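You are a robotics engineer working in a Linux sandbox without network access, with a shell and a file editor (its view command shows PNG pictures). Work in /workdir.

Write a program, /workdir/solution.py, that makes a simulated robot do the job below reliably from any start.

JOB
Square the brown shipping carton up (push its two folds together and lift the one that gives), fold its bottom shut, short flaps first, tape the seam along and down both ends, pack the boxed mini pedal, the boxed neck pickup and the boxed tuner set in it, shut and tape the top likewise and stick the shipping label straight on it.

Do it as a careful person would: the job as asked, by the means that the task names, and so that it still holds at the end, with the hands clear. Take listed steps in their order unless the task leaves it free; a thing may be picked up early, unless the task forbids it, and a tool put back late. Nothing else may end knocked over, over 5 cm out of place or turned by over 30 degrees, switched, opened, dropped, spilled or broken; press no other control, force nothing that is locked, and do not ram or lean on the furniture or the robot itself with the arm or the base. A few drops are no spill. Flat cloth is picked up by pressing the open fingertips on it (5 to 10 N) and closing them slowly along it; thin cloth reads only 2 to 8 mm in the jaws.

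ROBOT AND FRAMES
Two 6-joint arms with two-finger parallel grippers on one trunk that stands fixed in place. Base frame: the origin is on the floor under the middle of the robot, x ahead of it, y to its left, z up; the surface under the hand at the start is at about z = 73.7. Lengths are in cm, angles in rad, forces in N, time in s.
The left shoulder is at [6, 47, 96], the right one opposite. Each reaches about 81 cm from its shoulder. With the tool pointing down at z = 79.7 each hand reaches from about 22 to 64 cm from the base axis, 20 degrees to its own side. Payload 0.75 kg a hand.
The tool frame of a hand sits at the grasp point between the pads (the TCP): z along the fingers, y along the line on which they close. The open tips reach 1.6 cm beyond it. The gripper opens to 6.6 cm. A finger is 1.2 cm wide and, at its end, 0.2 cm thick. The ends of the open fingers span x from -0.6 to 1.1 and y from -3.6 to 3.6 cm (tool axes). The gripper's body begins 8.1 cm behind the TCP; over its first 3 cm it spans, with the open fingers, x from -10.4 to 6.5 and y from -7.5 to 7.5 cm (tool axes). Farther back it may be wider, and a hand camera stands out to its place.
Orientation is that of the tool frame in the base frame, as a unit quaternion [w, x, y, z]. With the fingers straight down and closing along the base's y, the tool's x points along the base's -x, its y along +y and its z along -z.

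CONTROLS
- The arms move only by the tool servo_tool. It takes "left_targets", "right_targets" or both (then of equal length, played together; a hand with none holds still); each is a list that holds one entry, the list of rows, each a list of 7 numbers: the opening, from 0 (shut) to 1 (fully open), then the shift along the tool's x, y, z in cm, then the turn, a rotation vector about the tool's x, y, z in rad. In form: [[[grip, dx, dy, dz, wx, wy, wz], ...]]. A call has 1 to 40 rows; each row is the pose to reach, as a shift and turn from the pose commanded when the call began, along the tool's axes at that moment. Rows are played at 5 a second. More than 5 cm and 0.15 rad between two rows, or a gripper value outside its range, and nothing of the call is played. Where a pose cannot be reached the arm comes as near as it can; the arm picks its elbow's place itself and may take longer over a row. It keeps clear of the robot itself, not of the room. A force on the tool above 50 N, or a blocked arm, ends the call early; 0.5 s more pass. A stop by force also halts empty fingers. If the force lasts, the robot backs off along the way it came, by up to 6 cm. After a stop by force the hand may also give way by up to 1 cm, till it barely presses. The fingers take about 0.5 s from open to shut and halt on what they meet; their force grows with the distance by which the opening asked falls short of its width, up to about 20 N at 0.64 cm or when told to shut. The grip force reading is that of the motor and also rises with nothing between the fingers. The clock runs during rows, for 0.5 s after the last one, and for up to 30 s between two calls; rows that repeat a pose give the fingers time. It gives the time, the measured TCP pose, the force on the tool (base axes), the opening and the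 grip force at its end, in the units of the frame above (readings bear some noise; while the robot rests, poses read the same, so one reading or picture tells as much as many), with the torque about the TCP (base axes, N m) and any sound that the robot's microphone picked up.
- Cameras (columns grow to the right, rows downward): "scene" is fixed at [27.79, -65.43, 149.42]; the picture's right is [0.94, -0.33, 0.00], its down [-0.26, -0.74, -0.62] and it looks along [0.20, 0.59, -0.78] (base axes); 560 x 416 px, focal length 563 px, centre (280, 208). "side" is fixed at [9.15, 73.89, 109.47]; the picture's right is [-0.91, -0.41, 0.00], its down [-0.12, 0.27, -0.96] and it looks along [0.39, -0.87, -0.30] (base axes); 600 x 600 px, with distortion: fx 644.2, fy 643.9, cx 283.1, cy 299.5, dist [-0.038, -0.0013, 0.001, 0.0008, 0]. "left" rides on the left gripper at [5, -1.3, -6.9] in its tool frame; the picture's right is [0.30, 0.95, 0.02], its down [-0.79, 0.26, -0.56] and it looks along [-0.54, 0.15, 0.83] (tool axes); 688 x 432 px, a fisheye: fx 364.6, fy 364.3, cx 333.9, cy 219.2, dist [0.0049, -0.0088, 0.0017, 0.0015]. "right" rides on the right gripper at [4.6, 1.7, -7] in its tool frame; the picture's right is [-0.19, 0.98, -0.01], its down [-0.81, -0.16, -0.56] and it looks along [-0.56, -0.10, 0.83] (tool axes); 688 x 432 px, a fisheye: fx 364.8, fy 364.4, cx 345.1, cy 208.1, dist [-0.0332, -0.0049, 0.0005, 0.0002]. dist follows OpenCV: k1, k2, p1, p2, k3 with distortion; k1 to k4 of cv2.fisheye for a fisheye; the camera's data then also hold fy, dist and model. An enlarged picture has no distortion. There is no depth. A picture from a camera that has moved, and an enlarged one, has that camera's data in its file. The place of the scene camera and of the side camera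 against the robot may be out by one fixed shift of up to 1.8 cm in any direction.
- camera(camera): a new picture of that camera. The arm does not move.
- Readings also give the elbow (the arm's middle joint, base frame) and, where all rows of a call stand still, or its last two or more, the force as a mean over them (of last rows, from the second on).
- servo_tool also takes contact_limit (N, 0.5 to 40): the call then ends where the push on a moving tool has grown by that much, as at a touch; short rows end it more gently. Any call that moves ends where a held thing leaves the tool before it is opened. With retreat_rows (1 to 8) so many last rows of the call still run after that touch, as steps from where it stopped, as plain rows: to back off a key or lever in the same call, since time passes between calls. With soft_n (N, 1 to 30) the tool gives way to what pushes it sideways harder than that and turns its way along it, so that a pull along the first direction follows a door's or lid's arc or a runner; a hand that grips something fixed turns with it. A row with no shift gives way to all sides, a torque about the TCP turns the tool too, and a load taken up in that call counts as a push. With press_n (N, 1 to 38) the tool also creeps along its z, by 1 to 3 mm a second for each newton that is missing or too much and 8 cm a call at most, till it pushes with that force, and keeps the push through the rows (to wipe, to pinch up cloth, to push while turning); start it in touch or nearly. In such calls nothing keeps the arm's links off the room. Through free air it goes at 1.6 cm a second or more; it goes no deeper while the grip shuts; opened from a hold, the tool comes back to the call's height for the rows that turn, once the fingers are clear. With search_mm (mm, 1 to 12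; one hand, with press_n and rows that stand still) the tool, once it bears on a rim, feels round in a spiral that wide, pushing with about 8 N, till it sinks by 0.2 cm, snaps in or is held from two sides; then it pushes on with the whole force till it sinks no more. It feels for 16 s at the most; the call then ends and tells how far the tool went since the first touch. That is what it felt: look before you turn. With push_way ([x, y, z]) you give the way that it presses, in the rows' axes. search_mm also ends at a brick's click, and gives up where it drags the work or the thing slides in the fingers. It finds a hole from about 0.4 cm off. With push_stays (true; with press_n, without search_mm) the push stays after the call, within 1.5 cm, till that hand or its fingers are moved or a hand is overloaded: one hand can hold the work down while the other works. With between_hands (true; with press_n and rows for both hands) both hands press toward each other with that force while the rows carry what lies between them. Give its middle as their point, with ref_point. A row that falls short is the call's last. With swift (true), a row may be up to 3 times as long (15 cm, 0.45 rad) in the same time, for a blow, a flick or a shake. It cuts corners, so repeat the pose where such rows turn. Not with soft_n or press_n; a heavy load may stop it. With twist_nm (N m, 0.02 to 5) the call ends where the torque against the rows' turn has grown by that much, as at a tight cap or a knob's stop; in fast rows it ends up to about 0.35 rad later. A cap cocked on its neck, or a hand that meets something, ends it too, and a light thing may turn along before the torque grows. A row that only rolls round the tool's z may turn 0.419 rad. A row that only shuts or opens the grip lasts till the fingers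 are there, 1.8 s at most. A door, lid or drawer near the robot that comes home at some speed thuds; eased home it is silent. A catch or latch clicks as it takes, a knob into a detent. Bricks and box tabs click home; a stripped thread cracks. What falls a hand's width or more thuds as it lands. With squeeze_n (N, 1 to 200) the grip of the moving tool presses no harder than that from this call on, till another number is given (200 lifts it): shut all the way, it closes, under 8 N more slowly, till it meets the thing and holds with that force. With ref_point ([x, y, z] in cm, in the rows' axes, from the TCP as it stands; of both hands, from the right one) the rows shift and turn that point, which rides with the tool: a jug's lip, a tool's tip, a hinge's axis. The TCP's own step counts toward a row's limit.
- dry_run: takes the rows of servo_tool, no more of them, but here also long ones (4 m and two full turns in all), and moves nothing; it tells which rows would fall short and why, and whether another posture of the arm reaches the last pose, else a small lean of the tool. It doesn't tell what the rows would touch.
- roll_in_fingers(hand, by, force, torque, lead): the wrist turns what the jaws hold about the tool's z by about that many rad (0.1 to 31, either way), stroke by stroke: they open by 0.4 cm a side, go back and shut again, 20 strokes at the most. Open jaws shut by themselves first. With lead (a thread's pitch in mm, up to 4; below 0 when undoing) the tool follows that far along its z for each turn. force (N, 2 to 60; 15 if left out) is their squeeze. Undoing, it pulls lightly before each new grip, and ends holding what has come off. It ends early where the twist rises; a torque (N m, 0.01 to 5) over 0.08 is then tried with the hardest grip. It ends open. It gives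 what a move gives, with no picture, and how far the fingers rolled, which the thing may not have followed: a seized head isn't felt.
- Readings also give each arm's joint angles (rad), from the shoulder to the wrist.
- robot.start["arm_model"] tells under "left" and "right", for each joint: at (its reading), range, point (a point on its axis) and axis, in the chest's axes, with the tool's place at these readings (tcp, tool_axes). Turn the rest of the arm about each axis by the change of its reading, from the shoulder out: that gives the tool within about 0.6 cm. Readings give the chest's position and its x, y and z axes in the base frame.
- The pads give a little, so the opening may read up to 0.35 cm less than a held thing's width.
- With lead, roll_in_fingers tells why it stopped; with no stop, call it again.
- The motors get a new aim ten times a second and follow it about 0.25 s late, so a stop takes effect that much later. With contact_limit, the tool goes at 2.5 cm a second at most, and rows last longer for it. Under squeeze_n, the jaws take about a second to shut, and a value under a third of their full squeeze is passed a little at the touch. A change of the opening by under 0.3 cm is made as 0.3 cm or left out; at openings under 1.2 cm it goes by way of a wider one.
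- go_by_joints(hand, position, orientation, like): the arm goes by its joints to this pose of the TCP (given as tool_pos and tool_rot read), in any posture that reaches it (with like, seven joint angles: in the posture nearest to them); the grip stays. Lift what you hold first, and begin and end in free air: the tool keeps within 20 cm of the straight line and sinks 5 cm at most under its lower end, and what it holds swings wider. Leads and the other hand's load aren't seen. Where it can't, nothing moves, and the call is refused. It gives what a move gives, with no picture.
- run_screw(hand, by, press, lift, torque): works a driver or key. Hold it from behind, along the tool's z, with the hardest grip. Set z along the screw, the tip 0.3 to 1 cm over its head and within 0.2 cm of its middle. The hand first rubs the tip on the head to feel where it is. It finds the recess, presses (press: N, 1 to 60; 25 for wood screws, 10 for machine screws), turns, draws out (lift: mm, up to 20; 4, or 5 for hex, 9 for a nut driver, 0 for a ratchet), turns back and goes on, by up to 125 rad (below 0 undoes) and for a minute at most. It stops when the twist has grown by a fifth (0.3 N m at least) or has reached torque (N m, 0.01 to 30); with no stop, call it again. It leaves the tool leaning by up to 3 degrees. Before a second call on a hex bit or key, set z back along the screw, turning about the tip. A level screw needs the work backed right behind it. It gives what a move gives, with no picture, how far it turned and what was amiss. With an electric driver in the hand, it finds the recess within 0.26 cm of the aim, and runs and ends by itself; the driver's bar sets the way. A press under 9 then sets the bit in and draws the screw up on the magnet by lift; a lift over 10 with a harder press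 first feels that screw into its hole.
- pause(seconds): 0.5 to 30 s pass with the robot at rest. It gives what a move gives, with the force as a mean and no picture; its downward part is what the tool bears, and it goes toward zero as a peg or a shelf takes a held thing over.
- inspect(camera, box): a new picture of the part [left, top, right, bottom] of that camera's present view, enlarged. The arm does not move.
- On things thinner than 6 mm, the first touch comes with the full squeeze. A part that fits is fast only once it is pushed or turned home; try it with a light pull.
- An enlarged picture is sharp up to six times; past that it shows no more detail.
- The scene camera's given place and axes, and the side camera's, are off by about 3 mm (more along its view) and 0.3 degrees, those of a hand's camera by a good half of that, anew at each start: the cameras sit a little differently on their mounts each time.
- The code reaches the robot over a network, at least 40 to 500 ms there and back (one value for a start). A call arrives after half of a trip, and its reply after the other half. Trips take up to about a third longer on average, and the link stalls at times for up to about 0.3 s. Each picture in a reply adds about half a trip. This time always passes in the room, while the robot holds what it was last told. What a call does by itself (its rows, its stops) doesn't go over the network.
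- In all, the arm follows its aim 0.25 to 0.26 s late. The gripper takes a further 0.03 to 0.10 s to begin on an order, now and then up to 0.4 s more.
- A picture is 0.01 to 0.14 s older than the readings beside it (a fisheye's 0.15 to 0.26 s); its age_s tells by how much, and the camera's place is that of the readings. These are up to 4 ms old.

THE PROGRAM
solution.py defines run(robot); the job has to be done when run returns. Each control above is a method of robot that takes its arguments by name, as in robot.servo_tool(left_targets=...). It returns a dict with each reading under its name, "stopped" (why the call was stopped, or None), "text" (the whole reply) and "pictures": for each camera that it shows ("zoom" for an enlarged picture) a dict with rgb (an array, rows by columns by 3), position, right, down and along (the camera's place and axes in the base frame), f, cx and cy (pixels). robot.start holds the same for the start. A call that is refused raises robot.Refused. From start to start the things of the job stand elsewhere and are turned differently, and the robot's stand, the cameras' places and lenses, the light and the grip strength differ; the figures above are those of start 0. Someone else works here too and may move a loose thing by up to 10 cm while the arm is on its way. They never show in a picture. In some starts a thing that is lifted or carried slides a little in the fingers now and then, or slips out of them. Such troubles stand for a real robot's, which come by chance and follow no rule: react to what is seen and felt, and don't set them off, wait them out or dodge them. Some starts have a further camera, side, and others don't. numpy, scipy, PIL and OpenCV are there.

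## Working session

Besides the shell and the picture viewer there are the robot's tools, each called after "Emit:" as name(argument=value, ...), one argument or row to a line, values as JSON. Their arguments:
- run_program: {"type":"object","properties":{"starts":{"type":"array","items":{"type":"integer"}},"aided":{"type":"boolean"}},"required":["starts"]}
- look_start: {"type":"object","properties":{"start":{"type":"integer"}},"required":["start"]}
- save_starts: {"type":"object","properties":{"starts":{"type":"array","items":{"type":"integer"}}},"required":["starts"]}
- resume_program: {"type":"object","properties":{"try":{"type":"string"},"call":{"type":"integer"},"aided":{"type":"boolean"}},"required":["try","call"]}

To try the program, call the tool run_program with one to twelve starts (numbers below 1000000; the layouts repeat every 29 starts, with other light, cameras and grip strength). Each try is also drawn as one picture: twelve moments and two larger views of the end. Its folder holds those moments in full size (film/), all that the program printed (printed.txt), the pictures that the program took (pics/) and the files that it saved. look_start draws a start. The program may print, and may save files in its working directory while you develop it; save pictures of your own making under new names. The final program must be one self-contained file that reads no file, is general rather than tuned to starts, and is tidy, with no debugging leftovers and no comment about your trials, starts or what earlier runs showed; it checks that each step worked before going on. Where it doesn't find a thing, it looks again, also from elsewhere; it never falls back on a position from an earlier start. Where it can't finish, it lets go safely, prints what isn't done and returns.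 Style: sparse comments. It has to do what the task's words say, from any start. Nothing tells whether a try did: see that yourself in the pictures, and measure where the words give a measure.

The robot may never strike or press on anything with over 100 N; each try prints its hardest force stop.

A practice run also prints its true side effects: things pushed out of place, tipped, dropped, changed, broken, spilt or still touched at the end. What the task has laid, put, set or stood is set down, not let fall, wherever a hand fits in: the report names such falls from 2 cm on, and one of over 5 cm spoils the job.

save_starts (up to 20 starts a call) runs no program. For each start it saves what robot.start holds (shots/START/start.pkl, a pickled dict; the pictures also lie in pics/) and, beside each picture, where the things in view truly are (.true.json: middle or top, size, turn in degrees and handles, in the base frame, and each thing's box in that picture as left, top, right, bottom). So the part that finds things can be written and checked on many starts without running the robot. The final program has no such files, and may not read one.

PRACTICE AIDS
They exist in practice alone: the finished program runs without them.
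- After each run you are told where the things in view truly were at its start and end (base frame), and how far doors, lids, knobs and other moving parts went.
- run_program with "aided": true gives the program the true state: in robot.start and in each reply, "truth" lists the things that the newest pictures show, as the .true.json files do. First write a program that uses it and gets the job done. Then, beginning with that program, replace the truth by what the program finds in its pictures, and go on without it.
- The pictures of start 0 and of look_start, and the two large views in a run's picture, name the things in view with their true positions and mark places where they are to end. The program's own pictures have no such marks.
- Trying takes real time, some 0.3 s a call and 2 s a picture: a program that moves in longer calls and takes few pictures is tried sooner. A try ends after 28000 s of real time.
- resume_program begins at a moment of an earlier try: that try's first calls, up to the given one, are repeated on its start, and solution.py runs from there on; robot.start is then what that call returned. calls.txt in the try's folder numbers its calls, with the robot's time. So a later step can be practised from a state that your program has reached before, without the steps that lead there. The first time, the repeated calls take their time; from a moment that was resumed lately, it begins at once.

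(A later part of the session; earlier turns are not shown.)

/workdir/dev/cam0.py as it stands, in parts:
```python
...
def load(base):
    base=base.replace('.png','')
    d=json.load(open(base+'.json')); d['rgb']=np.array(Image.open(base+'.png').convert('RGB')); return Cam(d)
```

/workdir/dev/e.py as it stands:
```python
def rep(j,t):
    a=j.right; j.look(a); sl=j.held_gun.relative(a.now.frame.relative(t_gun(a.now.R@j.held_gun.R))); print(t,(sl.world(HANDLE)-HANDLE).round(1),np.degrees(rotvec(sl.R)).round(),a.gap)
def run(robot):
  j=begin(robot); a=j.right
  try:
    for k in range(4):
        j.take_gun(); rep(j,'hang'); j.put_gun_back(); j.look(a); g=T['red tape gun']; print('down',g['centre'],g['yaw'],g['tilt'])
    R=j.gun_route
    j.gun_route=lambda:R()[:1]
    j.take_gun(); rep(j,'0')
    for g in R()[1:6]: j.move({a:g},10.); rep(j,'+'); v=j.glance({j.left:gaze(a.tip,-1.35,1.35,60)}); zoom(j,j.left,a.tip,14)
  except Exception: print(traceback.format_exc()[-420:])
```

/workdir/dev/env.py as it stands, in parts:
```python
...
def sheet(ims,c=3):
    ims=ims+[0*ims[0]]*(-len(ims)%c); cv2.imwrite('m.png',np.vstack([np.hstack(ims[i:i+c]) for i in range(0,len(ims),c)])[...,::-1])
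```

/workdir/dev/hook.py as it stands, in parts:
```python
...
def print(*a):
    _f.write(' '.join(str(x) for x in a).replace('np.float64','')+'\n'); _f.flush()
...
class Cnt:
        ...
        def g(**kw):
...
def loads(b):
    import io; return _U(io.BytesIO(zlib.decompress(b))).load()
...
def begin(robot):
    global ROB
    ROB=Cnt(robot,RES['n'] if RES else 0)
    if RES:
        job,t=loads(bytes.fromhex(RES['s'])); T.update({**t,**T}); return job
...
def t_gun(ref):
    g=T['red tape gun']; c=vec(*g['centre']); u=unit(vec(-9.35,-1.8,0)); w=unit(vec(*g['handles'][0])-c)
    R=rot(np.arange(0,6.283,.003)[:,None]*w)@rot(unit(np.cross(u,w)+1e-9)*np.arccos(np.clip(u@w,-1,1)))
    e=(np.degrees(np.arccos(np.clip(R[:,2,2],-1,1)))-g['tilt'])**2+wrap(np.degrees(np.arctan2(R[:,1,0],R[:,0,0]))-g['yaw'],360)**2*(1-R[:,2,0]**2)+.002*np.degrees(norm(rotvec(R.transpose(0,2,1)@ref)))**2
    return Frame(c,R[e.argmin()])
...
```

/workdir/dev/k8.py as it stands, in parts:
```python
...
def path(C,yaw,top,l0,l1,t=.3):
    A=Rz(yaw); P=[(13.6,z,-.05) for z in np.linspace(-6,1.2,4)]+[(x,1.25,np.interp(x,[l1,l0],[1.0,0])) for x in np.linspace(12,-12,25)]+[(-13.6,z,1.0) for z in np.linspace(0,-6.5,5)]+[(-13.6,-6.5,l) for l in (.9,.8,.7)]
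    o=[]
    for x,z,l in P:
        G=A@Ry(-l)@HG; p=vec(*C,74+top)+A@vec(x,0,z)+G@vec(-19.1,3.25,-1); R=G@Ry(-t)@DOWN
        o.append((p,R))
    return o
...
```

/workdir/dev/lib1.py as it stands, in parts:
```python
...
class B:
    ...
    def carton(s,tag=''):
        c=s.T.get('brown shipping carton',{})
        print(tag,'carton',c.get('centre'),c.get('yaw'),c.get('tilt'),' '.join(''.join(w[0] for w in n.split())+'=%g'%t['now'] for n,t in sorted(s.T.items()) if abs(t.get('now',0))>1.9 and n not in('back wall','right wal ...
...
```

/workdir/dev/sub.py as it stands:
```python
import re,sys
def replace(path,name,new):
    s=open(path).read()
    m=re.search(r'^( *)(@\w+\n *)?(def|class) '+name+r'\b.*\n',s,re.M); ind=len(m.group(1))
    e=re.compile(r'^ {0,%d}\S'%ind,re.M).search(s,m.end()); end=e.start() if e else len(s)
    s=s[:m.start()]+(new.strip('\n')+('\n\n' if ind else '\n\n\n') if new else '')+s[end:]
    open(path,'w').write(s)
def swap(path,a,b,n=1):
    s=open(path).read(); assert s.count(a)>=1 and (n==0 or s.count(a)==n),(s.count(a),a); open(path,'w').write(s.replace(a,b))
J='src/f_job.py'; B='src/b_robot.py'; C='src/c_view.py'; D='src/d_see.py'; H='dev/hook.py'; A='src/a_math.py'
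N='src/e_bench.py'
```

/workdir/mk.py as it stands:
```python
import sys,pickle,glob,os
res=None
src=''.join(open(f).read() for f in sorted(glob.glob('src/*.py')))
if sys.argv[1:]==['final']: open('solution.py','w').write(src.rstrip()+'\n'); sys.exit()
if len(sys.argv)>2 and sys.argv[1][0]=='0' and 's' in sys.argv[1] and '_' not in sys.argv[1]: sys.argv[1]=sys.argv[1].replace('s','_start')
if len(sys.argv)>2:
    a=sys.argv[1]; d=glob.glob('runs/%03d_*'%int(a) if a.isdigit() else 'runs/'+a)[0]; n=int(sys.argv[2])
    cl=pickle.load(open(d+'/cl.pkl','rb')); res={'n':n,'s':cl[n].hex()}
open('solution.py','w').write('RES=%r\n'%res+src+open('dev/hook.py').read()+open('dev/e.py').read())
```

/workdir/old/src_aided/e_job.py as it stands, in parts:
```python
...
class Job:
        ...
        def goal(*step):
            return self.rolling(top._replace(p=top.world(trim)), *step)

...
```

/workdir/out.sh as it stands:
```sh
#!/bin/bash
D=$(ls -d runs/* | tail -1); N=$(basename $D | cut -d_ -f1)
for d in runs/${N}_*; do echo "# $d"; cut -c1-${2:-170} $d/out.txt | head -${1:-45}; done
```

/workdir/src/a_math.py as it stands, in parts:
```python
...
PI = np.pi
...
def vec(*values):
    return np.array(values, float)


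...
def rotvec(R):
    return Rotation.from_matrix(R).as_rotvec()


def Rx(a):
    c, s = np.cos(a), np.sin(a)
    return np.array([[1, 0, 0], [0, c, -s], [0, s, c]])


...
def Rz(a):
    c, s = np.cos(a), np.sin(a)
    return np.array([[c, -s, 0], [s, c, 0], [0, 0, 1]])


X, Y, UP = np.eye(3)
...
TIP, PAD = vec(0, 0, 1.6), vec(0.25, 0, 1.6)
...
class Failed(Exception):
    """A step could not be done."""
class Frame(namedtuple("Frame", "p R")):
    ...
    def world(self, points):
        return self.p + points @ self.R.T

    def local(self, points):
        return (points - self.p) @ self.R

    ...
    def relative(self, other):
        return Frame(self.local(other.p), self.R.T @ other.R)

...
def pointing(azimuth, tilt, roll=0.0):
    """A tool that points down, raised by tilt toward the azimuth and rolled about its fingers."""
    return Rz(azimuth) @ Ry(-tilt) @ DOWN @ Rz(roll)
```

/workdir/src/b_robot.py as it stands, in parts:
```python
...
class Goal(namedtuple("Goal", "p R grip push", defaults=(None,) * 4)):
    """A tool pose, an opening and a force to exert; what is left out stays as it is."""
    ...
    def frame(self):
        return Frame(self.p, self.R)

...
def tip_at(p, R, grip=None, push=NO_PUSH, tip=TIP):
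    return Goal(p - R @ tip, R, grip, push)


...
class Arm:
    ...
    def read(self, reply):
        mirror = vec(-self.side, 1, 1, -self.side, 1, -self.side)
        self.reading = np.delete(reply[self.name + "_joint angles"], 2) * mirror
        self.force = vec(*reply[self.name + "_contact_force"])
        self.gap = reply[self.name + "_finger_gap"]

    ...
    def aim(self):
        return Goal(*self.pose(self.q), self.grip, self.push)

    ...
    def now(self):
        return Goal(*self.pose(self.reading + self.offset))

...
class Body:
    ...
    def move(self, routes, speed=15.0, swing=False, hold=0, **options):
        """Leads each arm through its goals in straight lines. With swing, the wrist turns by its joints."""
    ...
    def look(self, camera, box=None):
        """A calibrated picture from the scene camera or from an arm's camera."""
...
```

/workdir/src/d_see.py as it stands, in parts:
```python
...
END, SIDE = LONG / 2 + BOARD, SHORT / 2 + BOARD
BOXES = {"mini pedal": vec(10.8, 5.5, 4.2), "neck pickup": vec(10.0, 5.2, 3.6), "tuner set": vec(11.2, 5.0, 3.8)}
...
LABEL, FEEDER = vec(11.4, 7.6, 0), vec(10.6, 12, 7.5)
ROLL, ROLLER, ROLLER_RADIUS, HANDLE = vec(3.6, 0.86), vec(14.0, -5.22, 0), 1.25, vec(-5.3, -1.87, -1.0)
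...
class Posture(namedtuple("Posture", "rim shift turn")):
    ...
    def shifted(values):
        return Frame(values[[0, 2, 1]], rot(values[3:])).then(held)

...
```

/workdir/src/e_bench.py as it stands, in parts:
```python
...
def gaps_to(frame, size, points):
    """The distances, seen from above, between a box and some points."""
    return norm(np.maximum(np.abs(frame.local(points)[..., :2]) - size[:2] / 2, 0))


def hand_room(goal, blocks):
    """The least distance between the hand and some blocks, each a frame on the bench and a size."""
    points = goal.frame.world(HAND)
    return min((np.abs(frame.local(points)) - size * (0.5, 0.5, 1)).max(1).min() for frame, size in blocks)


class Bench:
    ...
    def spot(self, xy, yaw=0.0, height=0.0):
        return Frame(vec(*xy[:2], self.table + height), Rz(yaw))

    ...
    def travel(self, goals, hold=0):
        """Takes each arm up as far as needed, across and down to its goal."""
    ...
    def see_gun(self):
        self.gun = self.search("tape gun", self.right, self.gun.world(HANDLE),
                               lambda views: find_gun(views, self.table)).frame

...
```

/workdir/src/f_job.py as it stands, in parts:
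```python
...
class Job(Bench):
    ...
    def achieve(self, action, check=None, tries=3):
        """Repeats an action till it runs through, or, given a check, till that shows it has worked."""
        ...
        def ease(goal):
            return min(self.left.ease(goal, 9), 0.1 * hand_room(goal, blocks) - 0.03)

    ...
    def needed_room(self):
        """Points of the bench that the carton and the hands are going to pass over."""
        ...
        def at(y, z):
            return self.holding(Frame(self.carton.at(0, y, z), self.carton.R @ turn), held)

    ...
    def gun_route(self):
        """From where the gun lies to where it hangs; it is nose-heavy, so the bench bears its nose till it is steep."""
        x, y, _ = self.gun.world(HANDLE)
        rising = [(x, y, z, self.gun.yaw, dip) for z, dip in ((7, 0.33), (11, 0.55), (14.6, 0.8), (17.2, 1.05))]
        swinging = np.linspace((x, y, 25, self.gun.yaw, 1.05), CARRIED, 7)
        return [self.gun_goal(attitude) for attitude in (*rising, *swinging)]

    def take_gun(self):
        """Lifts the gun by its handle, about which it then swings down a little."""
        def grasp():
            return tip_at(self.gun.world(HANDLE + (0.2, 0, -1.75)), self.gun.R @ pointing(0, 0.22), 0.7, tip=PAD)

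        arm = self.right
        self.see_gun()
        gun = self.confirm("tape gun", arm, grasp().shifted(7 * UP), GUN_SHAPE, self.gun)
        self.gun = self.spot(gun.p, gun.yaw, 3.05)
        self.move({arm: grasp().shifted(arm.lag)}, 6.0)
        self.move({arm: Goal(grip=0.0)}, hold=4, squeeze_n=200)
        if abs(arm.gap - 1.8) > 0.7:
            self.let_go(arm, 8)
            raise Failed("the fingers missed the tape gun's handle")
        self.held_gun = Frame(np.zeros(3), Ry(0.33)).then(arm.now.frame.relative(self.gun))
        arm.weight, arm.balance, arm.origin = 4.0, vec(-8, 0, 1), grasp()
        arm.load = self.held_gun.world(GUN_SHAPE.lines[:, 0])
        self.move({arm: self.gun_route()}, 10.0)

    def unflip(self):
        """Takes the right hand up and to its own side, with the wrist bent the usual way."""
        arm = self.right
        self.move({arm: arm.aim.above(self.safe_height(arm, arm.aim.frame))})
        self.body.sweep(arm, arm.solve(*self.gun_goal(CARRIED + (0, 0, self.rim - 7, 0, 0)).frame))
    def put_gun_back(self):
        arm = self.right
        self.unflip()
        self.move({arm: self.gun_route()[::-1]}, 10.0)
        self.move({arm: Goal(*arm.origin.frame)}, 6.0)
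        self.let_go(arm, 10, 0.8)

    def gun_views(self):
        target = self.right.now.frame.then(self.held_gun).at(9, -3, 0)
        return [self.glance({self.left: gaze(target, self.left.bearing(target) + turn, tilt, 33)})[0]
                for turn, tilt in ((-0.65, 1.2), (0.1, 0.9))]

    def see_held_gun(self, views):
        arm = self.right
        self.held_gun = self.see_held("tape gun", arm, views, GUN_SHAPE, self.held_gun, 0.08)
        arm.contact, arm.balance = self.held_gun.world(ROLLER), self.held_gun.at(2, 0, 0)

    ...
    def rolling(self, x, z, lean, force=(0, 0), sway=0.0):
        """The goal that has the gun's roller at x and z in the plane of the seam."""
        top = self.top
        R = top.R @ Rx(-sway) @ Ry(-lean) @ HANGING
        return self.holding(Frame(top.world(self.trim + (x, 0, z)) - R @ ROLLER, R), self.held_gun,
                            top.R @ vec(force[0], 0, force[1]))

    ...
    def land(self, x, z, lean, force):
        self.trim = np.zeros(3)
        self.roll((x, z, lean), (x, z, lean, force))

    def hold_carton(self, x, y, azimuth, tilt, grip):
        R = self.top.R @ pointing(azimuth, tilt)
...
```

Emit:
resume_program(
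  try="095_start2",
  call=146,
  aided=true,
)

```text
start 2: the program ran to its end; ended at 269 s after 9 calls; force stops 0; side effects: none; picture: runs/096_start2/film.png
truly, at the start (base frame, cm): brown shipping carton middle [42.6, -10.9, 73.9], turned -100.0 degrees; boxed mini pedal middle [33.5, 19.7, 75.9], turned -99.0 degrees; brown shipping carton inside top [38.2, -10.1, 82.6], turned -100.0 degrees; boxed neck pickup middle [50.5, 23.7, 75.6], turned 85.0 degrees; boxed tuner set middle [41.8, 20.6, 75.7], turned 70.0 degrees; shipping label middle [61.8, 20.1, 81.3], turned -74.0 degrees; brown shipping carton left bottom flap middle [34.3, -5.8, 74.6], turned to 0.0 degrees (shut 90.0, open 0.0); brown shipping carton front bottom flap middle [33.3, -9.2, 73.9], turned to 0.0 degrees (shut 90.0, open 0.0); brown shipping carton left wall middle [43.2, -7.4, 74.6], turned to 2.0 degrees (shut 90.0, open 0.0); brown shipping carton back bottom flap middle [30.3, -25.9, 74.9], turned to 0.0 degrees (shut 90.0, open 0.0); brown shipping carton right bottom flap middle [30.0, -29.4, 74.2], turned to -0.0 degrees (shut 90.0, open 0.0); brown shipping carton back wall middle [39.5, -27.6, 74.9], turned to 178.0 degrees (shut 90.0, open 0.0); brown shipping carton left top flap middle [52.0, -9.1, 74.6], turned to 0.0 degrees (shut 90.0, open 0.0); brown shipping carton front top flap middle [51.8, -12.6, 73.9], turned to 0.0 degrees (shut 90.0, open 0.0); power lead middle [42.6, 35.1, 74.0]; brown shipping carton right wall middle [38.9, -31.1, 74.2], turned to 2.0 degrees (shut 90.0, open 0.0)
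truly, at the end (base frame, cm): brown shipping carton middle [37.7, -13.3, 87.4], turned -26.0 degrees; boxed mini pedal middle [33.5, 19.7, 75.9], turned -99.0 degrees; brown shipping carton inside top [41.4, -5.5, 91.9], turned -26.0 degrees; boxed neck pickup middle [50.5, 23.7, 75.6], turned 85.0 degrees; boxed tuner set middle [41.8, 20.6, 75.7], turned 70.0 degrees; shipping label middle [61.8, 20.1, 81.3], turned -74.0 degrees; red tape gun middle [46.3, -50.4, 76.7], turned 9.0 degrees; brown shipping carton back bottom flap middle [44.3, -1.0, 95.2], turned to 51.4 degrees (shut 90.0, open 0.0); brown shipping carton left bottom flap middle [34.6, -2.3, 92.2], turned to 88.8 degrees (shut 90.0, open 0.0); brown shipping carton back wall middle [45.8, 2.0, 87.4], turned to 92.1 degrees (shut 90.0, open 0.0); brown shipping carton left wall middle [30.8, -0.3, 87.4], turned to 87.8 degrees (shut 90.0, open 0.0); brown shipping carton front bottom flap middle [39.1, -10.3, 95.2], turned to 50.9 degrees (shut 90.0, open 0.0); power lead middle [42.6, 35.1, 74.0]; brown shipping carton front top flap middle [37.7, -13.3, 78.0], turned to 0.8 degrees (shut 90.0, open 0.0); brown shipping carton right bottom flap middle [48.9, -8.9, 92.2], turned to 88.9 degrees (shut 90.0, open 0.0); brown shipping carton left top flap middle [30.8, -0.3, 78.4], turned to -0.0 degrees (shut 90.0, open 0.0)
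truly, parts that move: brown shipping carton left bottom flap turns from 90 (shut) to 0 (open) degrees: 0 at the start, 0 to 148.8 on the way, 88.8 at the end; brown shipping carton front bottom flap turns from 90 (shut) to 0 (open) degrees: 0 at the start, -0.2 to 90.1 on the way, 50.9 at the end; brown shipping carton left wall turns from 90 (shut) to 0 (open) degrees: 2 at the start, 2 to 135 on the way, 87.8 at the end; brown shipping carton back bottom flap turns from 90 (shut) to 0 (open) degrees: 0 at the start, 0 to 90.3 on the way, 51.4 at the end; brown shipping carton right bottom flap turns from 90 (shut) to 0 (open) degrees: -0 at the start, -0 to 149.2 on the way, 88.9 at the end; brown shipping carton back wall turns from 90 (shut) to 0 (open) degrees: 178 at the start, 45 to 178 on the way, 92.1 at the end; brown shipping carton left top flap turns from 90 (shut) to 0 (open) degrees: 0 at the start, 0 to 0 on the way, -0 at the end; brown shipping carton front top flap turns from 90 (shut) to 0 (open) degrees: 0 at the start, -0.5 to 2.2 on the way, 0.8 at the end
```

```bash
cd /workdir && ./out.sh | grep -v "^ see\|^ conf"; cp $(ls -d runs/* | tail -1)/z.png m.png
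```

```text
# runs/096_start2
  STOP 153 7 (right hand): the held thing left the tool; the commanded pose is no
e({arm: self.gun_route()}, 10.0)
    ~~~~~~~~~^^^^^^^^^^^^^^^^^^^^^^^^^^^^^^^
  File "solution.py", line 352, in move
    return self.play(paths, hold, **options)
           ~~~~~~~~~^^^^^^^^^^^^^^^^^^^^^^^^
  File "solution.py", line 1932, in play
    r=_play(s,*a,**k)
  File "solution.py", line 318, in play
    raise Failed("a thing slipped out of the fingers")
<run_path>.Failed: a thing slipped out of the fingers
cp: cannot stat 'runs/096_start2/z.png': No such file or directory
```

View /workdir/m.png

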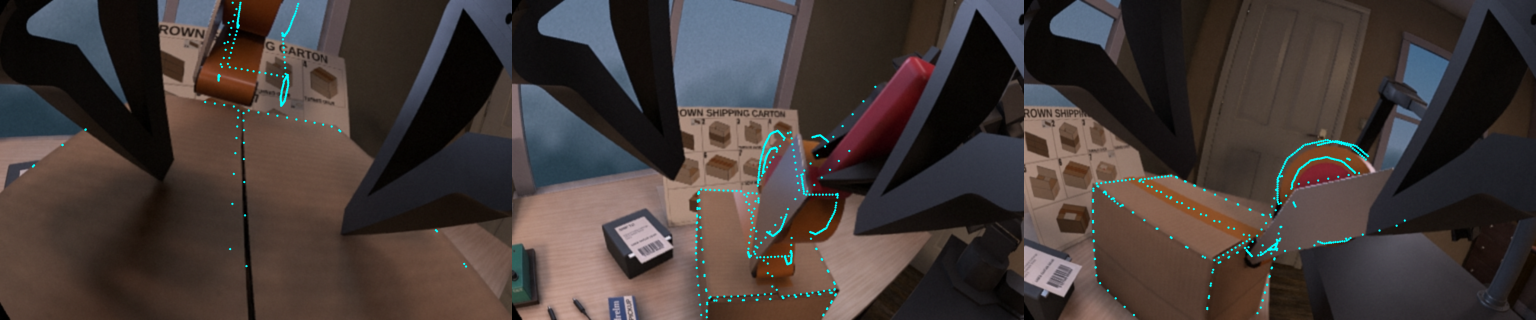

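```bash
cd /workdir && sed -i "s/j.take_gun(); rep(j,'hang')/j.achieve(j.take_gun); rep(j,'hang')/" dev/e.py && python3 mk.py 095s2 146; rm -f m.png
```

```text
(no output)
```

Emit:
resume_program(
  try="095_start2",
  call=146,
  aided=true,
)

```text
start 2: the program ran to its end; ended at 410 s after 98 calls; force stops 0; side effects: ship gun is still touched; picture: runs/097_start2/film.png
truly, at the start (base frame, cm): brown shipping carton middle [42.6, -10.9, 73.9], turned -100.0 degrees; boxed mini pedal middle [33.5, 19.7, 75.9], turned -99.0 degrees; brown shipping carton inside top [38.2, -10.1, 82.6], turned -100.0 degrees; boxed neck pickup middle [50.5, 23.7, 75.6], turned 85.0 degrees; boxed tuner set middle [41.8, 20.6, 75.7], turned 70.0 degrees; shipping label middle [61.8, 20.1, 81.3], turned -74.0 degrees; brown shipping carton left bottom flap middle [34.3, -5.8, 74.6], turned to 0.0 degrees (shut 90.0, open 0.0); brown shipping carton front bottom flap middle [33.3, -9.2, 73.9], turned to 0.0 degrees (shut 90.0, open 0.0); brown shipping carton left wall middle [43.2, -7.4, 74.6], turned to 2.0 degrees (shut 90.0, open 0.0); brown shipping carton back bottom flap middle [30.3, -25.9, 74.9], turned to 0.0 degrees (shut 90.0, open 0.0); brown shipping carton right bottom flap middle [30.0, -29.4, 74.2], turned to -0.0 degrees (shut 90.0, open 0.0); brown shipping carton back wall middle [39.5, -27.6, 74.9], turned to 178.0 degrees (shut 90.0, open 0.0); brown shipping carton left top flap middle [52.0, -9.1, 74.6], turned to 0.0 degrees (shut 90.0, open 0.0); brown shipping carton front top flap middle [51.8, -12.6, 73.9], turned to 0.0 degrees (shut 90.0, open 0.0); power lead middle [42.6, 35.1, 74.0]; brown shipping carton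 right wall middle [38.9, -31.1, 74.2], turned to 2.0 degrees (shut 90.0, open 0.0)
truly, at the end (base frame, cm): brown shipping carton middle [37.7, -13.3, 87.4], turned -26.0 degrees; boxed mini pedal middle [33.5, 19.7, 75.9], turned -99.0 degrees; brown shipping carton inside top [41.4, -5.5, 91.9], turned -26.0 degrees; boxed neck pickup middle [50.5, 23.7, 75.6], turned 85.0 degrees; boxed tuner set middle [41.8, 20.6, 75.7], turned 70.0 degrees; shipping label middle [61.8, 20.1, 81.3], turned -74.0 degrees; red tape gun middle [48.8, -47.3, 96.8], turned -11.0 degrees; brown shipping carton left bottom flap middle [34.6, -2.3, 92.2], turned to 88.8 degrees (shut 90.0, open 0.0); brown shipping carton back bottom flap middle [44.3, -1.0, 95.2], turned to 51.4 degrees (shut 90.0, open 0.0); brown shipping carton front bottom flap middle [39.1, -10.3, 95.2], turned to 50.9 degrees (shut 90.0, open 0.0); brown shipping carton left wall middle [30.8, -0.3, 87.4], turned to 87.8 degrees (shut 90.0, open 0.0); brown shipping carton right bottom flap middle [48.9, -8.9, 92.2], turned to 88.9 degrees (shut 90.0, open 0.0); brown shipping carton back wall middle [45.8, 2.0, 87.4], turned to 92.1 degrees (shut 90.0, open 0.0); brown shipping carton left top flap middle [30.8, -0.3, 78.4], turned to -0.0 degrees (shut 90.0, open 0.0); brown shipping carton right wall middle [52.7, -10.9, 87.4], turned to 87.9 degrees (shut 90.0, open 0.0); brown shipping carton back top flap middle [45.7, 1.9, 78.0], turned to 2.1 degrees (shut 90.0, open 0.0)
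truly, parts that move: brown shipping carton left bottom flap turns from 90 (shut) to 0 (open) degrees: 0 at the start, 0 to 88.8 on the way, 88.8 at the end; brown shipping carton front bottom flap turns from 90 (shut) to 0 (open) degrees: 0 at the start, 0 to 50.9 on the way, 50.9 at the end; brown shipping carton left wall turns from 90 (shut) to 0 (open) degrees: 2 at the start, 2 to 87.8 on the way, 87.8 at the end; brown shipping carton back bottom flap turns from 90 (shut) to 0 (open) degrees: 0 at the start, 0 to 51.4 on the way, 51.4 at the end; brown shipping carton right bottom flap turns from 90 (shut) to 0 (open) degrees: -0 at the start, -0 to 88.9 on the way, 88.9 at the end; brown shipping carton back wall turns from 90 (shut) to 0 (open) degrees: 178 at the start, 92.1 to 178 on the way, 92.1 at the end; brown shipping carton left top flap turns from 90 (shut) to 0 (open) degrees: 0 at the start, 0 to 0 on the way, -0 at the end; brown shipping carton front top flap turns from 90 (shut) to 0 (open) degrees: 0 at the start, 0 to 0.8 on the way, 0.8 at the end
```

```bash
cd /workdir && ./out.sh 70 | grep -v "^ see\|^ conf"; cp $(ls -d runs/* | tail -1)/z.png m.png
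```

```text
# runs/097_start2
hang [ 0.1  0.  -0.6] [ -3. -20.  -0.] 2.18
down [47.8, -48.8, 76.7] 10.0 0
hang [-0.1  0.  -0.9] [ -2. -20.  -1.] 2.18
down [47.8, -48.9, 76.7] 10.0 0
hang [-0.2  0.1 -0.8] [ -3. -20.  -0.] 2.16
down [48.3, -49.1, 76.7] 10.0 0
hang [-0.   0.1 -0.8] [ -0. -20.   0.] 2.18
down [48.1, -49.0, 76.7] 10.0 0
0 [ 0.2  0.2 -0.2] [  0. -19.  -0.] 2.18
+ [ 0.1  0.1 -0.1] [ -2. -19.  -1.] 2.18
+ [ 0.1  0.2 -0.1] [  2. -19.  -0.] 2.18
+ [-0.   0.2  0. ] [ -1. -19.  -1.] 2.18
+ [ 0.1  0.3 -0.1] [  2. -18.  -1.] 2.18
+ [ 0.   0.4 -0.2] [  1. -19.  -1.] 2.18
```

View /workdir/m.png

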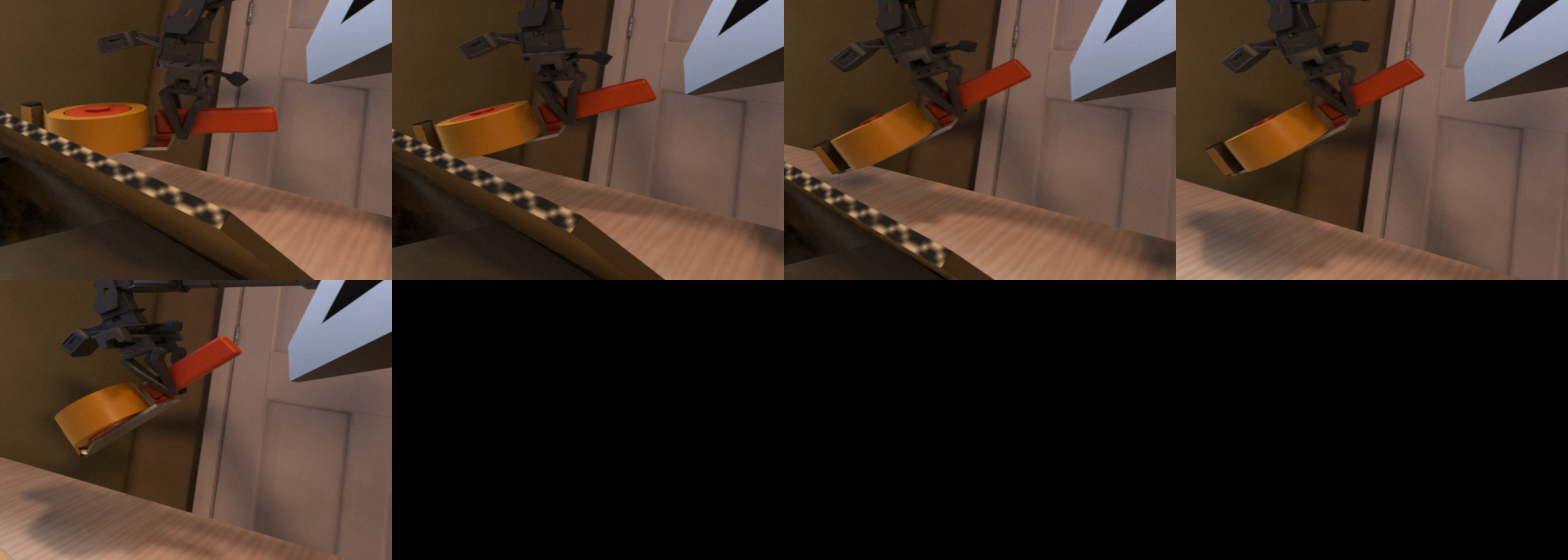

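```bash
cd /workdir && cat > dev/e.py <<'E'
def rep(j,t):
    a=j.right; j.look(a); g=t_gun(a.now.R@j.held_gun.R); sl=j.held_gun.relative(a.now.frame.relative(g)); print(t,(sl.world(HANDLE)-HANDLE).round(1),np.degrees(rotvec(sl.R)).round(),a.gap,'nose',round(g.at(15.2,-5.2,-2.55)[2]-j.table,1))
def run(robot):
  j=begin(robot); a=j.right
  try:
    R=j.gun_route
    for k in range(2):
        j.gun_route=lambda:R()[:1]
        j.achieve(j.take_gun); rep(j,'0')
        for z in(4,4,4): j.move({a:Goal(a.aim.p+z*UP)},8.); rep(j,'+')
        j.put_gun_back()
        j.gun_route=lambda:[Goal(a.origin.p+17*UP)]
        j.achieve(j.take_gun); rep(j,'old'); j.put_gun_back()
        j.gun_route=R
        j.achieve(j.take_gun); rep(j,'new'); j.put_gun_back()
  except Exception: print(traceback.format_exc()[-420:])
E
python3 mk.py 095s2 146
```

```text
(no output)
```

Emit:
resume_program(
  try="095_start2",
  call=146,
  aided=true,
)

```text
start 2: the program ran to its end; ended at 379 s after 68 calls; force stops 0; side effects: none; picture: runs/098_start2/film.png
truly, at the start (base frame, cm): brown shipping carton middle [42.6, -10.9, 73.9], turned -100.0 degrees; boxed mini pedal middle [33.5, 19.7, 75.9], turned -99.0 degrees; brown shipping carton inside top [38.2, -10.1, 82.6], turned -100.0 degrees; boxed neck pickup middle [50.5, 23.7, 75.6], turned 85.0 degrees; boxed tuner set middle [41.8, 20.6, 75.7], turned 70.0 degrees; shipping label middle [61.8, 20.1, 81.3], turned -74.0 degrees; brown shipping carton left bottom flap middle [34.3, -5.8, 74.6], turned to 0.0 degrees (shut 90.0, open 0.0); brown shipping carton front bottom flap middle [33.3, -9.2, 73.9], turned to 0.0 degrees (shut 90.0, open 0.0); brown shipping carton left wall middle [43.2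, -7.4, 74.6], turned to 2.0 degrees (shut 90.0, open 0.0); brown shipping carton back bottom flap middle [30.3, -25.9, 74.9], turned to 0.0 degrees (shut 90.0, open 0.0); brown shipping carton right bottom flap middle [30.0, -29.4, 74.2], turned to -0.0 degrees (shut 90.0, open 0.0); brown shipping carton back wall middle [39.5, -27.6, 74.9], turned to 178.0 degrees (shut 90.0, open 0.0); brown shipping carton left top flap middle [52.0, -9.1, 74.6], turned to 0.0 degrees (shut 90.0, open 0.0); brown shipping carton front top flap middle [51.8, -12.6, 73.9], turned to 0.0 degrees (shut 90.0, open 0.0); power lead middle [42.6, 35.1, 74.0]; brown shipping carton right wall middle [38.9, -31.1, 74.2], turned to 2.0 degrees (shut 90.0, open 0.0)
truly, at the end (base frame, cm): brown shipping carton middle [37.7, -13.3, 87.4], turned -26.0 degrees; boxed mini pedal middle [33.5, 19.7, 75.9], turned -99.0 degrees; boxed neck pickup middle [50.5, 23.7, 75.6], turned 85.0 degrees; boxed tuner set middle [41.8, 20.6, 75.7], turned 70.0 degrees; shipping label middle [61.8, 20.1, 81.3], turned -74.0 degrees; red tape gun middle [47.5, -50.2, 76.7], turned 7.0 degrees; brown shipping carton back bottom flap middle [44.3, -1.0, 95.2], turned to 51.4 degrees (shut 90.0, open 0.0); brown shipping carton left bottom flap middle [34.6, -2.3, 92.2], turned to 88.8 degrees (shut 90.0, open 0.0); brown shipping carton back wall middle [45.8, 2.0, 87.4], turned to 92.1 degrees (shut 90.0, open 0.0); brown shipping carton left wall middle [30.8, -0.3, 87.4], turned to 87.8 degrees (shut 90.0, open 0.0); brown shipping carton front bottom flap middle [39.1, -10.3, 95.2], turned to 50.9 degrees (shut 90.0, open 0.0); brown shipping carton front top flap middle [37.7, -13.3, 78.0], turned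 to 0.8 degrees (shut 90.0, open 0.0); power lead middle [42.6, 35.1, 74.0]; brown shipping carton right bottom flap middle [48.9, -8.9, 92.2], turned to 88.9 degrees (shut 90.0, open 0.0); brown shipping carton left top flap middle [30.8, -0.3, 78.4], turned to -0.0 degrees (shut 90.0, open 0.0); brown shipping carton back top flap middle [45.7, 1.9, 78.0], turned to 2.1 degrees (shut 90.0, open 0.0)
truly, parts that move: brown shipping carton left bottom flap turns from 90 (shut) to 0 (open) degrees: 0 at the start, 0 to 88.8 on the way, 88.8 at the end; brown shipping carton front bottom flap turns from 90 (shut) to 0 (open) degrees: 0 at the start, 0 to 50.9 on the way, 50.9 at the end; brown shipping carton left wall turns from 90 (shut) to 0 (open) degrees: 2 at the start, 2 to 87.8 on the way, 87.8 at the end; brown shipping carton back bottom flap turns from 90 (shut) to 0 (open) degrees: 0 at the start, 0 to 51.4 on the way, 51.4 at the end; brown shipping carton right bottom flap turns from 90 (shut) to 0 (open) degrees: -0 at the start, -0 to 88.9 on the way, 88.9 at the end; brown shipping carton back wall turns from 90 (shut) to 0 (open) degrees: 178 at the start, 92.1 to 178 on the way, 92.1 at the end; brown shipping carton left top flap turns from 90 (shut) to 0 (open) degrees: 0 at the start, 0 to 0 on the way, -0 at the end; brown shipping carton front top flap turns from 90 (shut) to 0 (open) degrees: 0 at the start, 0 to 0.8 on the way, 0.8 at the end
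```

```bash
cd /workdir && ./out.sh 70 | grep -v "^ see\|^ conf"
```

```text
# runs/098_start2
0 [ 0.3 -0.2 -0.1] [  1. -14.   1.] 2.18 nose 3.1
+ [ 0.2 -0.1 -0.1] [  2. -13.  -0.] 2.18 nose 7.2
+ [ 0.2 -0.  -0.1] [  2. -13.   0.] 2.18 nose 11.1
+ [ 0.2  0.1 -0.1] [  2. -14.   0.] 2.18 nose 15.0
old [-0.   0.2 -0.2] [  0. -20.  -0.] 2.16 nose 17.5
new [ 0.1 -0.1 -0.8] [  2. -18.   1.] 2.18 nose 10.8
0 [ 0.2  1.1 -0.2] [  1. -18.  -2.] 2.05 nose 4.2
+ [ 0.1  1.1 -0.2] [  1. -17.  -2.] 2.05 nose 8.4
+ [ 0.3  1.1 -0.1] [  2. -18.  -2.] 2.05 nose 12.6
+ [ 0.3  1.2 -0.2] [  1. -17.  -2.] 2.05 nose 16.4
  STOP 212 1 (right hand): the held thing left the tool; the commanded pose is no
(*arm.origin.frame)}, 6.0)
    ~~~~~~~~~^^^^^^^^^^^^^^^^^^^^^^^^^^^^^^^^^^^^^
  File "solution.py", line 352, in move
    return self.play(paths, hold, **options)
           ~~~~~~~~~^^^^^^^^^^^^^^^^^^^^^^^^
  File "solution.py", line 1932, in play
    r=_play(s,*a,**k)
  File "solution.py", line 318, in play
    raise Failed("a thing slipped out of the fingers")
<run_path>.Failed: a thing slipped out of the fingers
```

```bash
cd /workdir && sed -i "s/for k in range(2):/for k in range(1):/; s/a.gap,'nose'/a.gap,ROB.last['right_finger_force'],'nose'/" dev/e.py && python3 mk.py 095s3 160
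```

```text
(no output)
```

Emit:
resume_program(
  try="095_start3",
  call=160,
  aided=true,
)

```text
start 3: the program ran to its end; ended at 569 s after 107 calls; force stops 0; side effects: none; picture: runs/099_start3/film.png
truly, at the start (base frame, cm): brown shipping carton middle [32.7, -7.9, 74.5], turned -90.0 degrees; boxed mini pedal middle [46.7, 23.7, 76.4], turned 76.0 degrees; brown shipping carton inside top [28.2, -7.9, 83.2], turned -90.0 degrees; boxed neck pickup middle [30.2, 18.5, 76.1], turned -103.0 degrees; boxed tuner set middle [38.3, 25.1, 76.2], turned -98.0 degrees; shipping label middle [59.7, 22.0, 81.8], turned -62.0 degrees; power plug middle [46.8, 33.1, 74.9], turned -111.0 degrees; power lead middle [36.9, 36.9, 74.6]; label feeder middle [62.0, 23.2, 78.1], turned -62.0 degrees; power plug middle [47.1, 40.7, 74.9], turned -71.0 degrees; brown shipping carton left bottom flap middle [23.7, -4.4, 75.2], turned to 0.0 degrees (shut 90.0, open 0.0); brown shipping carton left wall middle [32.7, -4.4, 75.2], turned to 2.0 degrees (shut 90.0, open 0.0); patch plug middle [43.7, 48.7, 75.0], turned -68.0 degrees; brown shipping carton front bottom flap middle [23.3, -7.9, 74.5], turned to 0.0 degrees (shut 90.0, open 0.0); patch lead middle [33.4, 46.7, 74.7]; brown shipping carton left top flap middle [41.7, -4.4, 75.2], turned to 0.0 degrees (shut 90.0, open 0.0)
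truly, at the end (base frame, cm): brown shipping carton middle [37.7, -14.2, 88.0], turned -25.0 degrees; boxed mini pedal middle [46.7, 23.7, 76.4], turned 76.0 degrees; brown shipping carton inside top [41.4, -6.3, 92.4], turned -25.0 degrees; boxed neck pickup middle [30.2, 26.1, 76.1], turned 78.0 degrees; boxed tuner set middle [38.3, 25.1, 76.2], turned -98.0 degrees; shipping label middle [59.7, 22.0, 81.8], turned -62.0 degrees; brown shipping carton front bottom flap middle [39.1, -11.2, 95.8], turned to 49.5 degrees (shut 90.0, open 0.0); brown shipping carton right bottom flap middle [48.9, -9.6, 92.7], turned to 89.7 degrees (shut 90.0, open 0.0); brown shipping carton back bottom flap middle [44.2, -1.8, 95.7], turned to 51.8 degrees (shut 90.0, open 0.0); brown shipping carton left bottom flap middle [34.5, -3.3, 92.7], turned to 89.8 degrees (shut 90.0, open 0.0); brown shipping carton right wall middle [52.7, -11.6, 88.0], turned to 87.7 degrees (shut 90.0, open 0.0); brown shipping carton back wall middle [45.6, 1.3, 88.0], turned to 92.3 degrees (shut 90.0, open 0.0); brown shipping carton left wall middle [30.6, -1.3, 88.0], turned to 87.7 degrees (shut 90.0, open 0.0); brown shipping carton front top flap middle [37.8, -14.1, 78.6], turned to 1.2 degrees (shut 90.0, open 0.0); brown shipping carton right top flap middle [52.7, -11.6, 79.0], turned to -0.0 degrees (shut 90.0, open 0.0); brown shipping carton back top flap middle [45.6, 1.1, 78.6], turned to 1.9 degrees (shut 90.0, open 0.0)
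truly, parts that move: brown shipping carton left bottom flap turns from 90 (shut) to 0 (open) degrees: 0 at the start, 0 to 149.7 on the way, 89.8 at the end; brown shipping carton left wall turns from 90 (shut) to 0 (open) degrees: 2 at the start, 2 to 135 on the way, 87.7 at the end; brown shipping carton front bottom flap turns from 90 (shut) to 0 (open) degrees: 0 at the start, -0.9 to 87 on the way, 49.5 at the end; brown shipping carton left top flap turns from 90 (shut) to 0 (open) degrees: 0 at the start, 0 to 0 on the way, -0 at the end; brown shipping carton back wall turns from 90 (shut) to 0 (open) degrees: 178 at the start, 45 to 178 on the way, 92.3 at the end; brown shipping carton back bottom flap turns from 90 (shut) to 0 (open) degrees: 0 at the start, 0 to 90 on the way, 51.8 at the end; brown shipping carton right wall turns from 90 (shut) to 0 (open) degrees: 2 at the start, 2 to 135 on the way, 87.7 at the end; brown shipping carton right bottom flap turns from 90 (shut) to 0 (open) degrees: -0 at the start, -0 to 148.9 on the way, 89.7 at the end
```

```bash
cd /workdir && ./out.sh 70 | grep -v "^ see\|^ conf"; grep -E "^ *15[0-4]" runs/095_start2/calls.txt | cut -c1-200; grep -c slipped runs/088_*/out.txt runs/095*/out.txt
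```

```text
# runs/099_start3
0 [-0.1 -0.4 -0. ] [-6. -5. -1.] 2.16 21.3 nose 1.1
+ [ 0.  -0.4  0. ] [-8.  1. -1.] 2.16 21.4 nose 2.9
+ [ 0.1 -0.5  0.1] [-8.  1. -0.] 2.16 21.1 nose 6.8
+ [ 0.1 -0.3 -0.1] [ 1.  3. -0.] 2.16 20.8 nose 9.6
old [ 0.1 -0.3 -0. ] [-1.  2. -0.] 2.16 21.4 nose 10.2
  STOP 194 6 (right hand): the arm was blocked; the commanded pose is now the mea
Setback: the tape gun was not found
   at 220 [0.18, 0.14, 0.11] l lag=[0. 0. 0.] F=[-5.  2. -5.] r lag=[ 0.   0.  -0.2] F=[-10.  -9.  -5.] [6.6, 6.6]
Setback: the tape gun was not found
   at 243 [0.14, 0.13, 0.11] l lag=[ 0. -0.  0.] F=[ 1. -1. -4.] r lag=[ 0.1  0.  -0. ] F=[-12.  -9.  -6.] [6.6, 6.6]
Setback: the tape gun was not found
   at 266 [0.15, 0.15, 0.12] l lag=[-0.1  0.   0.2] F=[-8.  3. -8.] r lag=[ 0.2  0.1 -0.1] F=[-13. -12.  -6.] [6.6, 6.6]
Traceback (most recent call last):
  File "solution.py", line 1959, in run
    j.achieve(j.take_gun); rep(j,'new'); j.put_gun_back()
    ~~~~~~~~~^^^^^^^^^^^^
  File "solution.py", line 1070, in achieve
    raise Failed(reason)
<run_path>.Failed: the tape gun was not found

150 263.8 s camera
151 265.7 s servo_tool
152 267.5 s servo_tool
153 270.3 s servo_tool
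154 270.4 s camera
runs/088_start0/out.txt:0
runs/088_start1/out.txt:0
runs/088_start2/out.txt:1
runs/088_start3/out.txt:0
runs/088_start4/out.txt:0
runs/088_start5/out.txt:1
runs/088_start6/out.txt:0
runs/088_start7/out.txt:0
runs/095_start0/out.txt:0
runs/095_start2/out.txt:0
runs/095_start3/out.txt:0
runs/095_start5/out.txt:1
runs/095_start7/out.txt:0
```

```bash
cd /workdir && sed -n '/old/,/Setback/p' runs/099_start3/out.txt | cut -c1-150; sed -n 1,200p runs/099_start3/calls.txt | awk '$1>=183 && $1<=198' | cut -c1-150 | tr '\n' ';'; grep -B3 -A1 slipped runs/095_start5/out.txt | cut -c1-120; cat > /tmp/a.py <<'E'
exec(open('dev/env.py').read())
fs=sorted(glob.glob('runs/099_start3/pics/*right.png')); print(len(fs),[os.path.basename(f)[:3] for f in fs[:18]])
sheet([cv2.resize(cv2.imread(f)[::-1,::-1,::-1],(400,250)) for f in (fs[0],fs[7],*fs[10:14])])
E
python3 /tmp/a.py
```

```text
old [ 0.1 -0.3 -0. ] [-1.  2. -0.] 2.16 21.4 nose 10.2
  STOP 194 6 (right hand): the arm was blocked; the commanded pose is now the mea
Setback: the tape gun was not found
183 365.3 s camera;184 370.4 s servo_tool;185 370.8 s camera;186 373.0 s servo_tool;187 374.9 s servo_tool;188 377.5 s servo_tool;189 377.8 s camera;190 378.9 s servo_tool;191 387.7 s servo_tool;192 390.1 s servo_tool;193 394.1 s servo_tool;194 395.9 s servo_tool;195 396.9 s go_by_joints;196 397.9 s go_by_joints;197 399.3 s servo_tool;198 401.2 s servo_tool; w take_box 35 [0.6 0.1 1.2] [-0.  0. -1.] [ 0.  -0.2 -0.1] 6.59
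 w take_box 37 [0.6 0.  0.9] [-0.  0. -1.] [ 0.1 -0.1  0.1] 4.91
  STOP 39 5 (left hand): the held thing left the tool; the commanded pose is now
Setback: a thing slipped out of the fingers
   at 41 [] l lag=[-0.   0.1 -0. ] F=[ 0. -0. -2.] r lag=[-0. -0.  0.] F=[8. 7. 4.] [0.0, 6.59]
43 ['188', '191', '193', '197', '200', '202', '204', '214', '217', '221', '233', '236', '238', '240', '242', '244', '247', '249']
```

View /workdir/m.png

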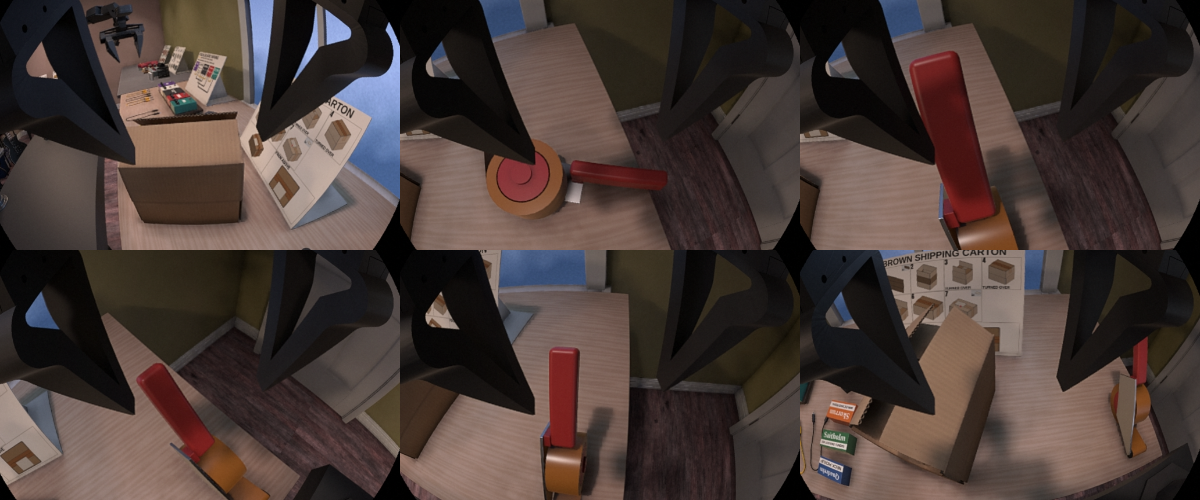

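```bash
cd /workdir && cat > /tmp/p.py <<'E'
exec(open('dev/sub.py').read())
swap(J,'''        self.move({arm: self.gun_route()}, 10.0)
''','''        self.move({arm: self.gun_route()}, 10.0)
        self.travel({arm: self.rolling(6, 9, 0)})
        self.see_held_gun(self.gun_views())
        if self.held_gun.local(PAD)[2] > -1.3 or arm.ease(self.rolling(END + 2, 1.5, 0)) < -0.1:
            raise Failed("the tape gun has slid in the fingers")
''')
swap(J,'''        self.trim = np.zeros(3)
        self.travel({self.right: self.rolling(6, 9, 0)})
        self.see_held_gun(self.gun_views())
''','')
swap(J,'''        arm = self.right
        self.see_gun()
''','''        arm, self.trim = self.right, np.zeros(3)
        self.see_gun()
''')
swap(J,"self.move({arm: self.gun_route()[::-1]}, 10.0)","self.move({arm: [goal.shifted(2.7 * UP) for goal in self.gun_route()[::-1]]}, 10.0)")
swap(J,'about which it then swings down a little','about which it may swing down a little')
E
python3 /tmp/p.py; cat > /tmp/a.py <<'E'
exec(open('dev/env.py').read())
j,TT=loads(pickle.load(open('runs/095_start0/cl.pkl','rb'))[27])
print('label',j.label.p,j.label.yaw,'carton',j.carton.p,j.carton.yaw)
blocks=[(j.spot(j.label.at(3.2,0,0),j.label.yaw),FEEDER),(j.spot(j.label.p,j.label.yaw),LABEL+FEEDER*UP)]
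for n in BOXES:
    f,size=j.boxes[n],j.sizes[n]; print(n,f.p,round(f.yaw,2),j.label.local(f.p),gaps_to(f,size,j.needed_room()).min().round(1))
for R in(f.R,f.R@Rz(PI)):
  for s in(-.4,-.2,0,.2,.4):
    print(s,*['%.2f/%.1f'%(j.left.ease(g,9),hand_room(g,blocks)) for t in(-.4,-.2,0,.2,.4,.6) for g in[tip_at(f.p+R@vec(-.5,0,size[2]/2-2.4),R@Rx(s)@pointing(0,t),1.0)]])
E
python3 /tmp/a.py; grep -vE "^ w take_box" runs/095_start0/out.txt | sed -n 4,14p | cut -c1-120; sed -n 4,16p runs/088_start0/out.txt | cut -c1-150
```

```text
label [54.87 26.97 81.06] 0.05375106949390535 carton [40.84 -9.49 73.71] 0.0359987929839661
mini pedal [28.04 24.03 75.51] -1.38 [-26.95  -1.49  -5.55] 1.8
neck pickup [37.39 17.86 75.22] 1.64 [-17.94  -8.16  -5.84] 0.0
tuner set [45.61 22.71 75.31] -1.29 [-9.47 -3.76 -5.75] 1.8
-0.4 0.11/-1.7 0.24/-2.0 0.34/-2.4 0.42/-2.7 0.46/-2.5 0.47/-2.6
-0.2 0.24/-1.1 0.36/-1.2 0.46/-1.1 0.53/-1.4 0.56/-1.7 0.56/-1.5
0 0.33/-0.5 0.45/-0.7 0.55/-0.6 0.56/-0.5 0.43/-0.7 0.43/-0.5
0.2 0.39/-0.2 0.51/-0.0 0.58/0.1 0.33/-0.1 0.16/0.1 0.26/0.3
0.4 0.42/0.4 0.54/0.5 0.46/0.5 0.17/0.6 -0.06/0.6 -0.10/0.6
-0.4 -0.08/0.5 -0.04/0.5 -0.02/0.6 -0.01/0.5 0.00/0.6 0.03/0.5
-0.2 0.16/0.1 0.34/0.0 0.38/-0.1 0.28/0.2 0.24/0.1 0.22/-0.1
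0 0.43/-0.6 0.58/-0.7 0.53/-0.5 0.43/-0.6 0.31/-0.7 0.15/-0.3
0.2 0.55/-1.8 0.51/-1.6 0.44/-0.9 0.34/-1.1 0.21/-1.2 0.04/-0.4
0.4 0.45/-2.7 0.40/-2.7 0.32/-2.4 0.21/-1.9 0.07/-1.6 -0.19/-0.7
== mark finding the things 27 t 27.1
 see 29 tuner set [0.43, 0.32] [46. 23. 75.] -1.3 [ 0.3 -0.2 -0.5] 0.2
Setback: the tuner set is out of reach
   at 29 [] l lag=[-0.1 -0.3  0.1] F=[12. -7.  0.] r lag=[ 0.1  0.  -0.1] F=[-12. -11.  -6.] [6.6, 6.6]
 see 32 tuner set [0.43, 0.33] [46. 23. 75.] -1.3 [ 0.3 -0.2 -0.3] 0.1
Setback: the tuner set is out of reach
   at 32 [] l lag=[-0.1 -0.2  0. ] F=[ 2. -0.  5.] r lag=[ 0.  -0.  -0.2] F=[-14. -11.  -7.] [6.6, 6.6]
 see 35 tuner set [0.42, 0.29] [46. 23. 75.] -1.3 [ 0.4 -0.2 -0.5] 0.1
Setback: the tuner set is out of reach
   at 35 [] l lag=[-0.1 -0.1 -0. ] F=[0. 1. 3.] r lag=[ 0.1 -0.1 -0.2] F=[-17. -13. -11.] [6.6, 6.6]
  self.withdraw()
== mark finding the things 27 t 27.1
 see 29 tuner set [0.43, 0.3] [46. 23. 75.] -1.3 [ 0.3 -0.2 -0.4] 0.2
 confirm [0.43] [ 0.1 -0.   0.1] 0.3
Setback: the fingers missed the tuner set
   at 36 [] l lag=[-0.1 -0.1  0.1] F=[ 1. -0. -7.] r lag=[ 0.1  0.  -0.1] F=[-12. -10.  -5.] [6.6, 6.6]
 see 40 tuner set [0.38, 0.25] [46. 23. 75.] -1.3 [ 0.2 -0.2 -0.5] -0.1
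Setback: the tuner set is out of reach
   at 40 [] l lag=[ 0.1  0.  -0.1] F=[-10.   5.  -4.] r lag=[ 0.1 -0.1 -0. ] F=[-6. -5. -4.] [6.6, 6.6]
 see 43 tuner set [0.4, 0.26] [46. 23. 75.] -1.3 [ 0.2 -0.2 -0.3] -0.2
Setback: the tuner set is out of reach
   at 43 [] l lag=[-0.   0.3 -0.1] F=[ 3. -2.  5.] r lag=[ 0.2 -0.1 -0.2] F=[-17. -13. -11.] [6.6, 6.6]
 see 46 tuner set [0.35, 0.24] [46. 23. 75.] -1.3 [ 0.2 -0.2 -0.4] 0.0
Setback: the tuner set is out of reach
```

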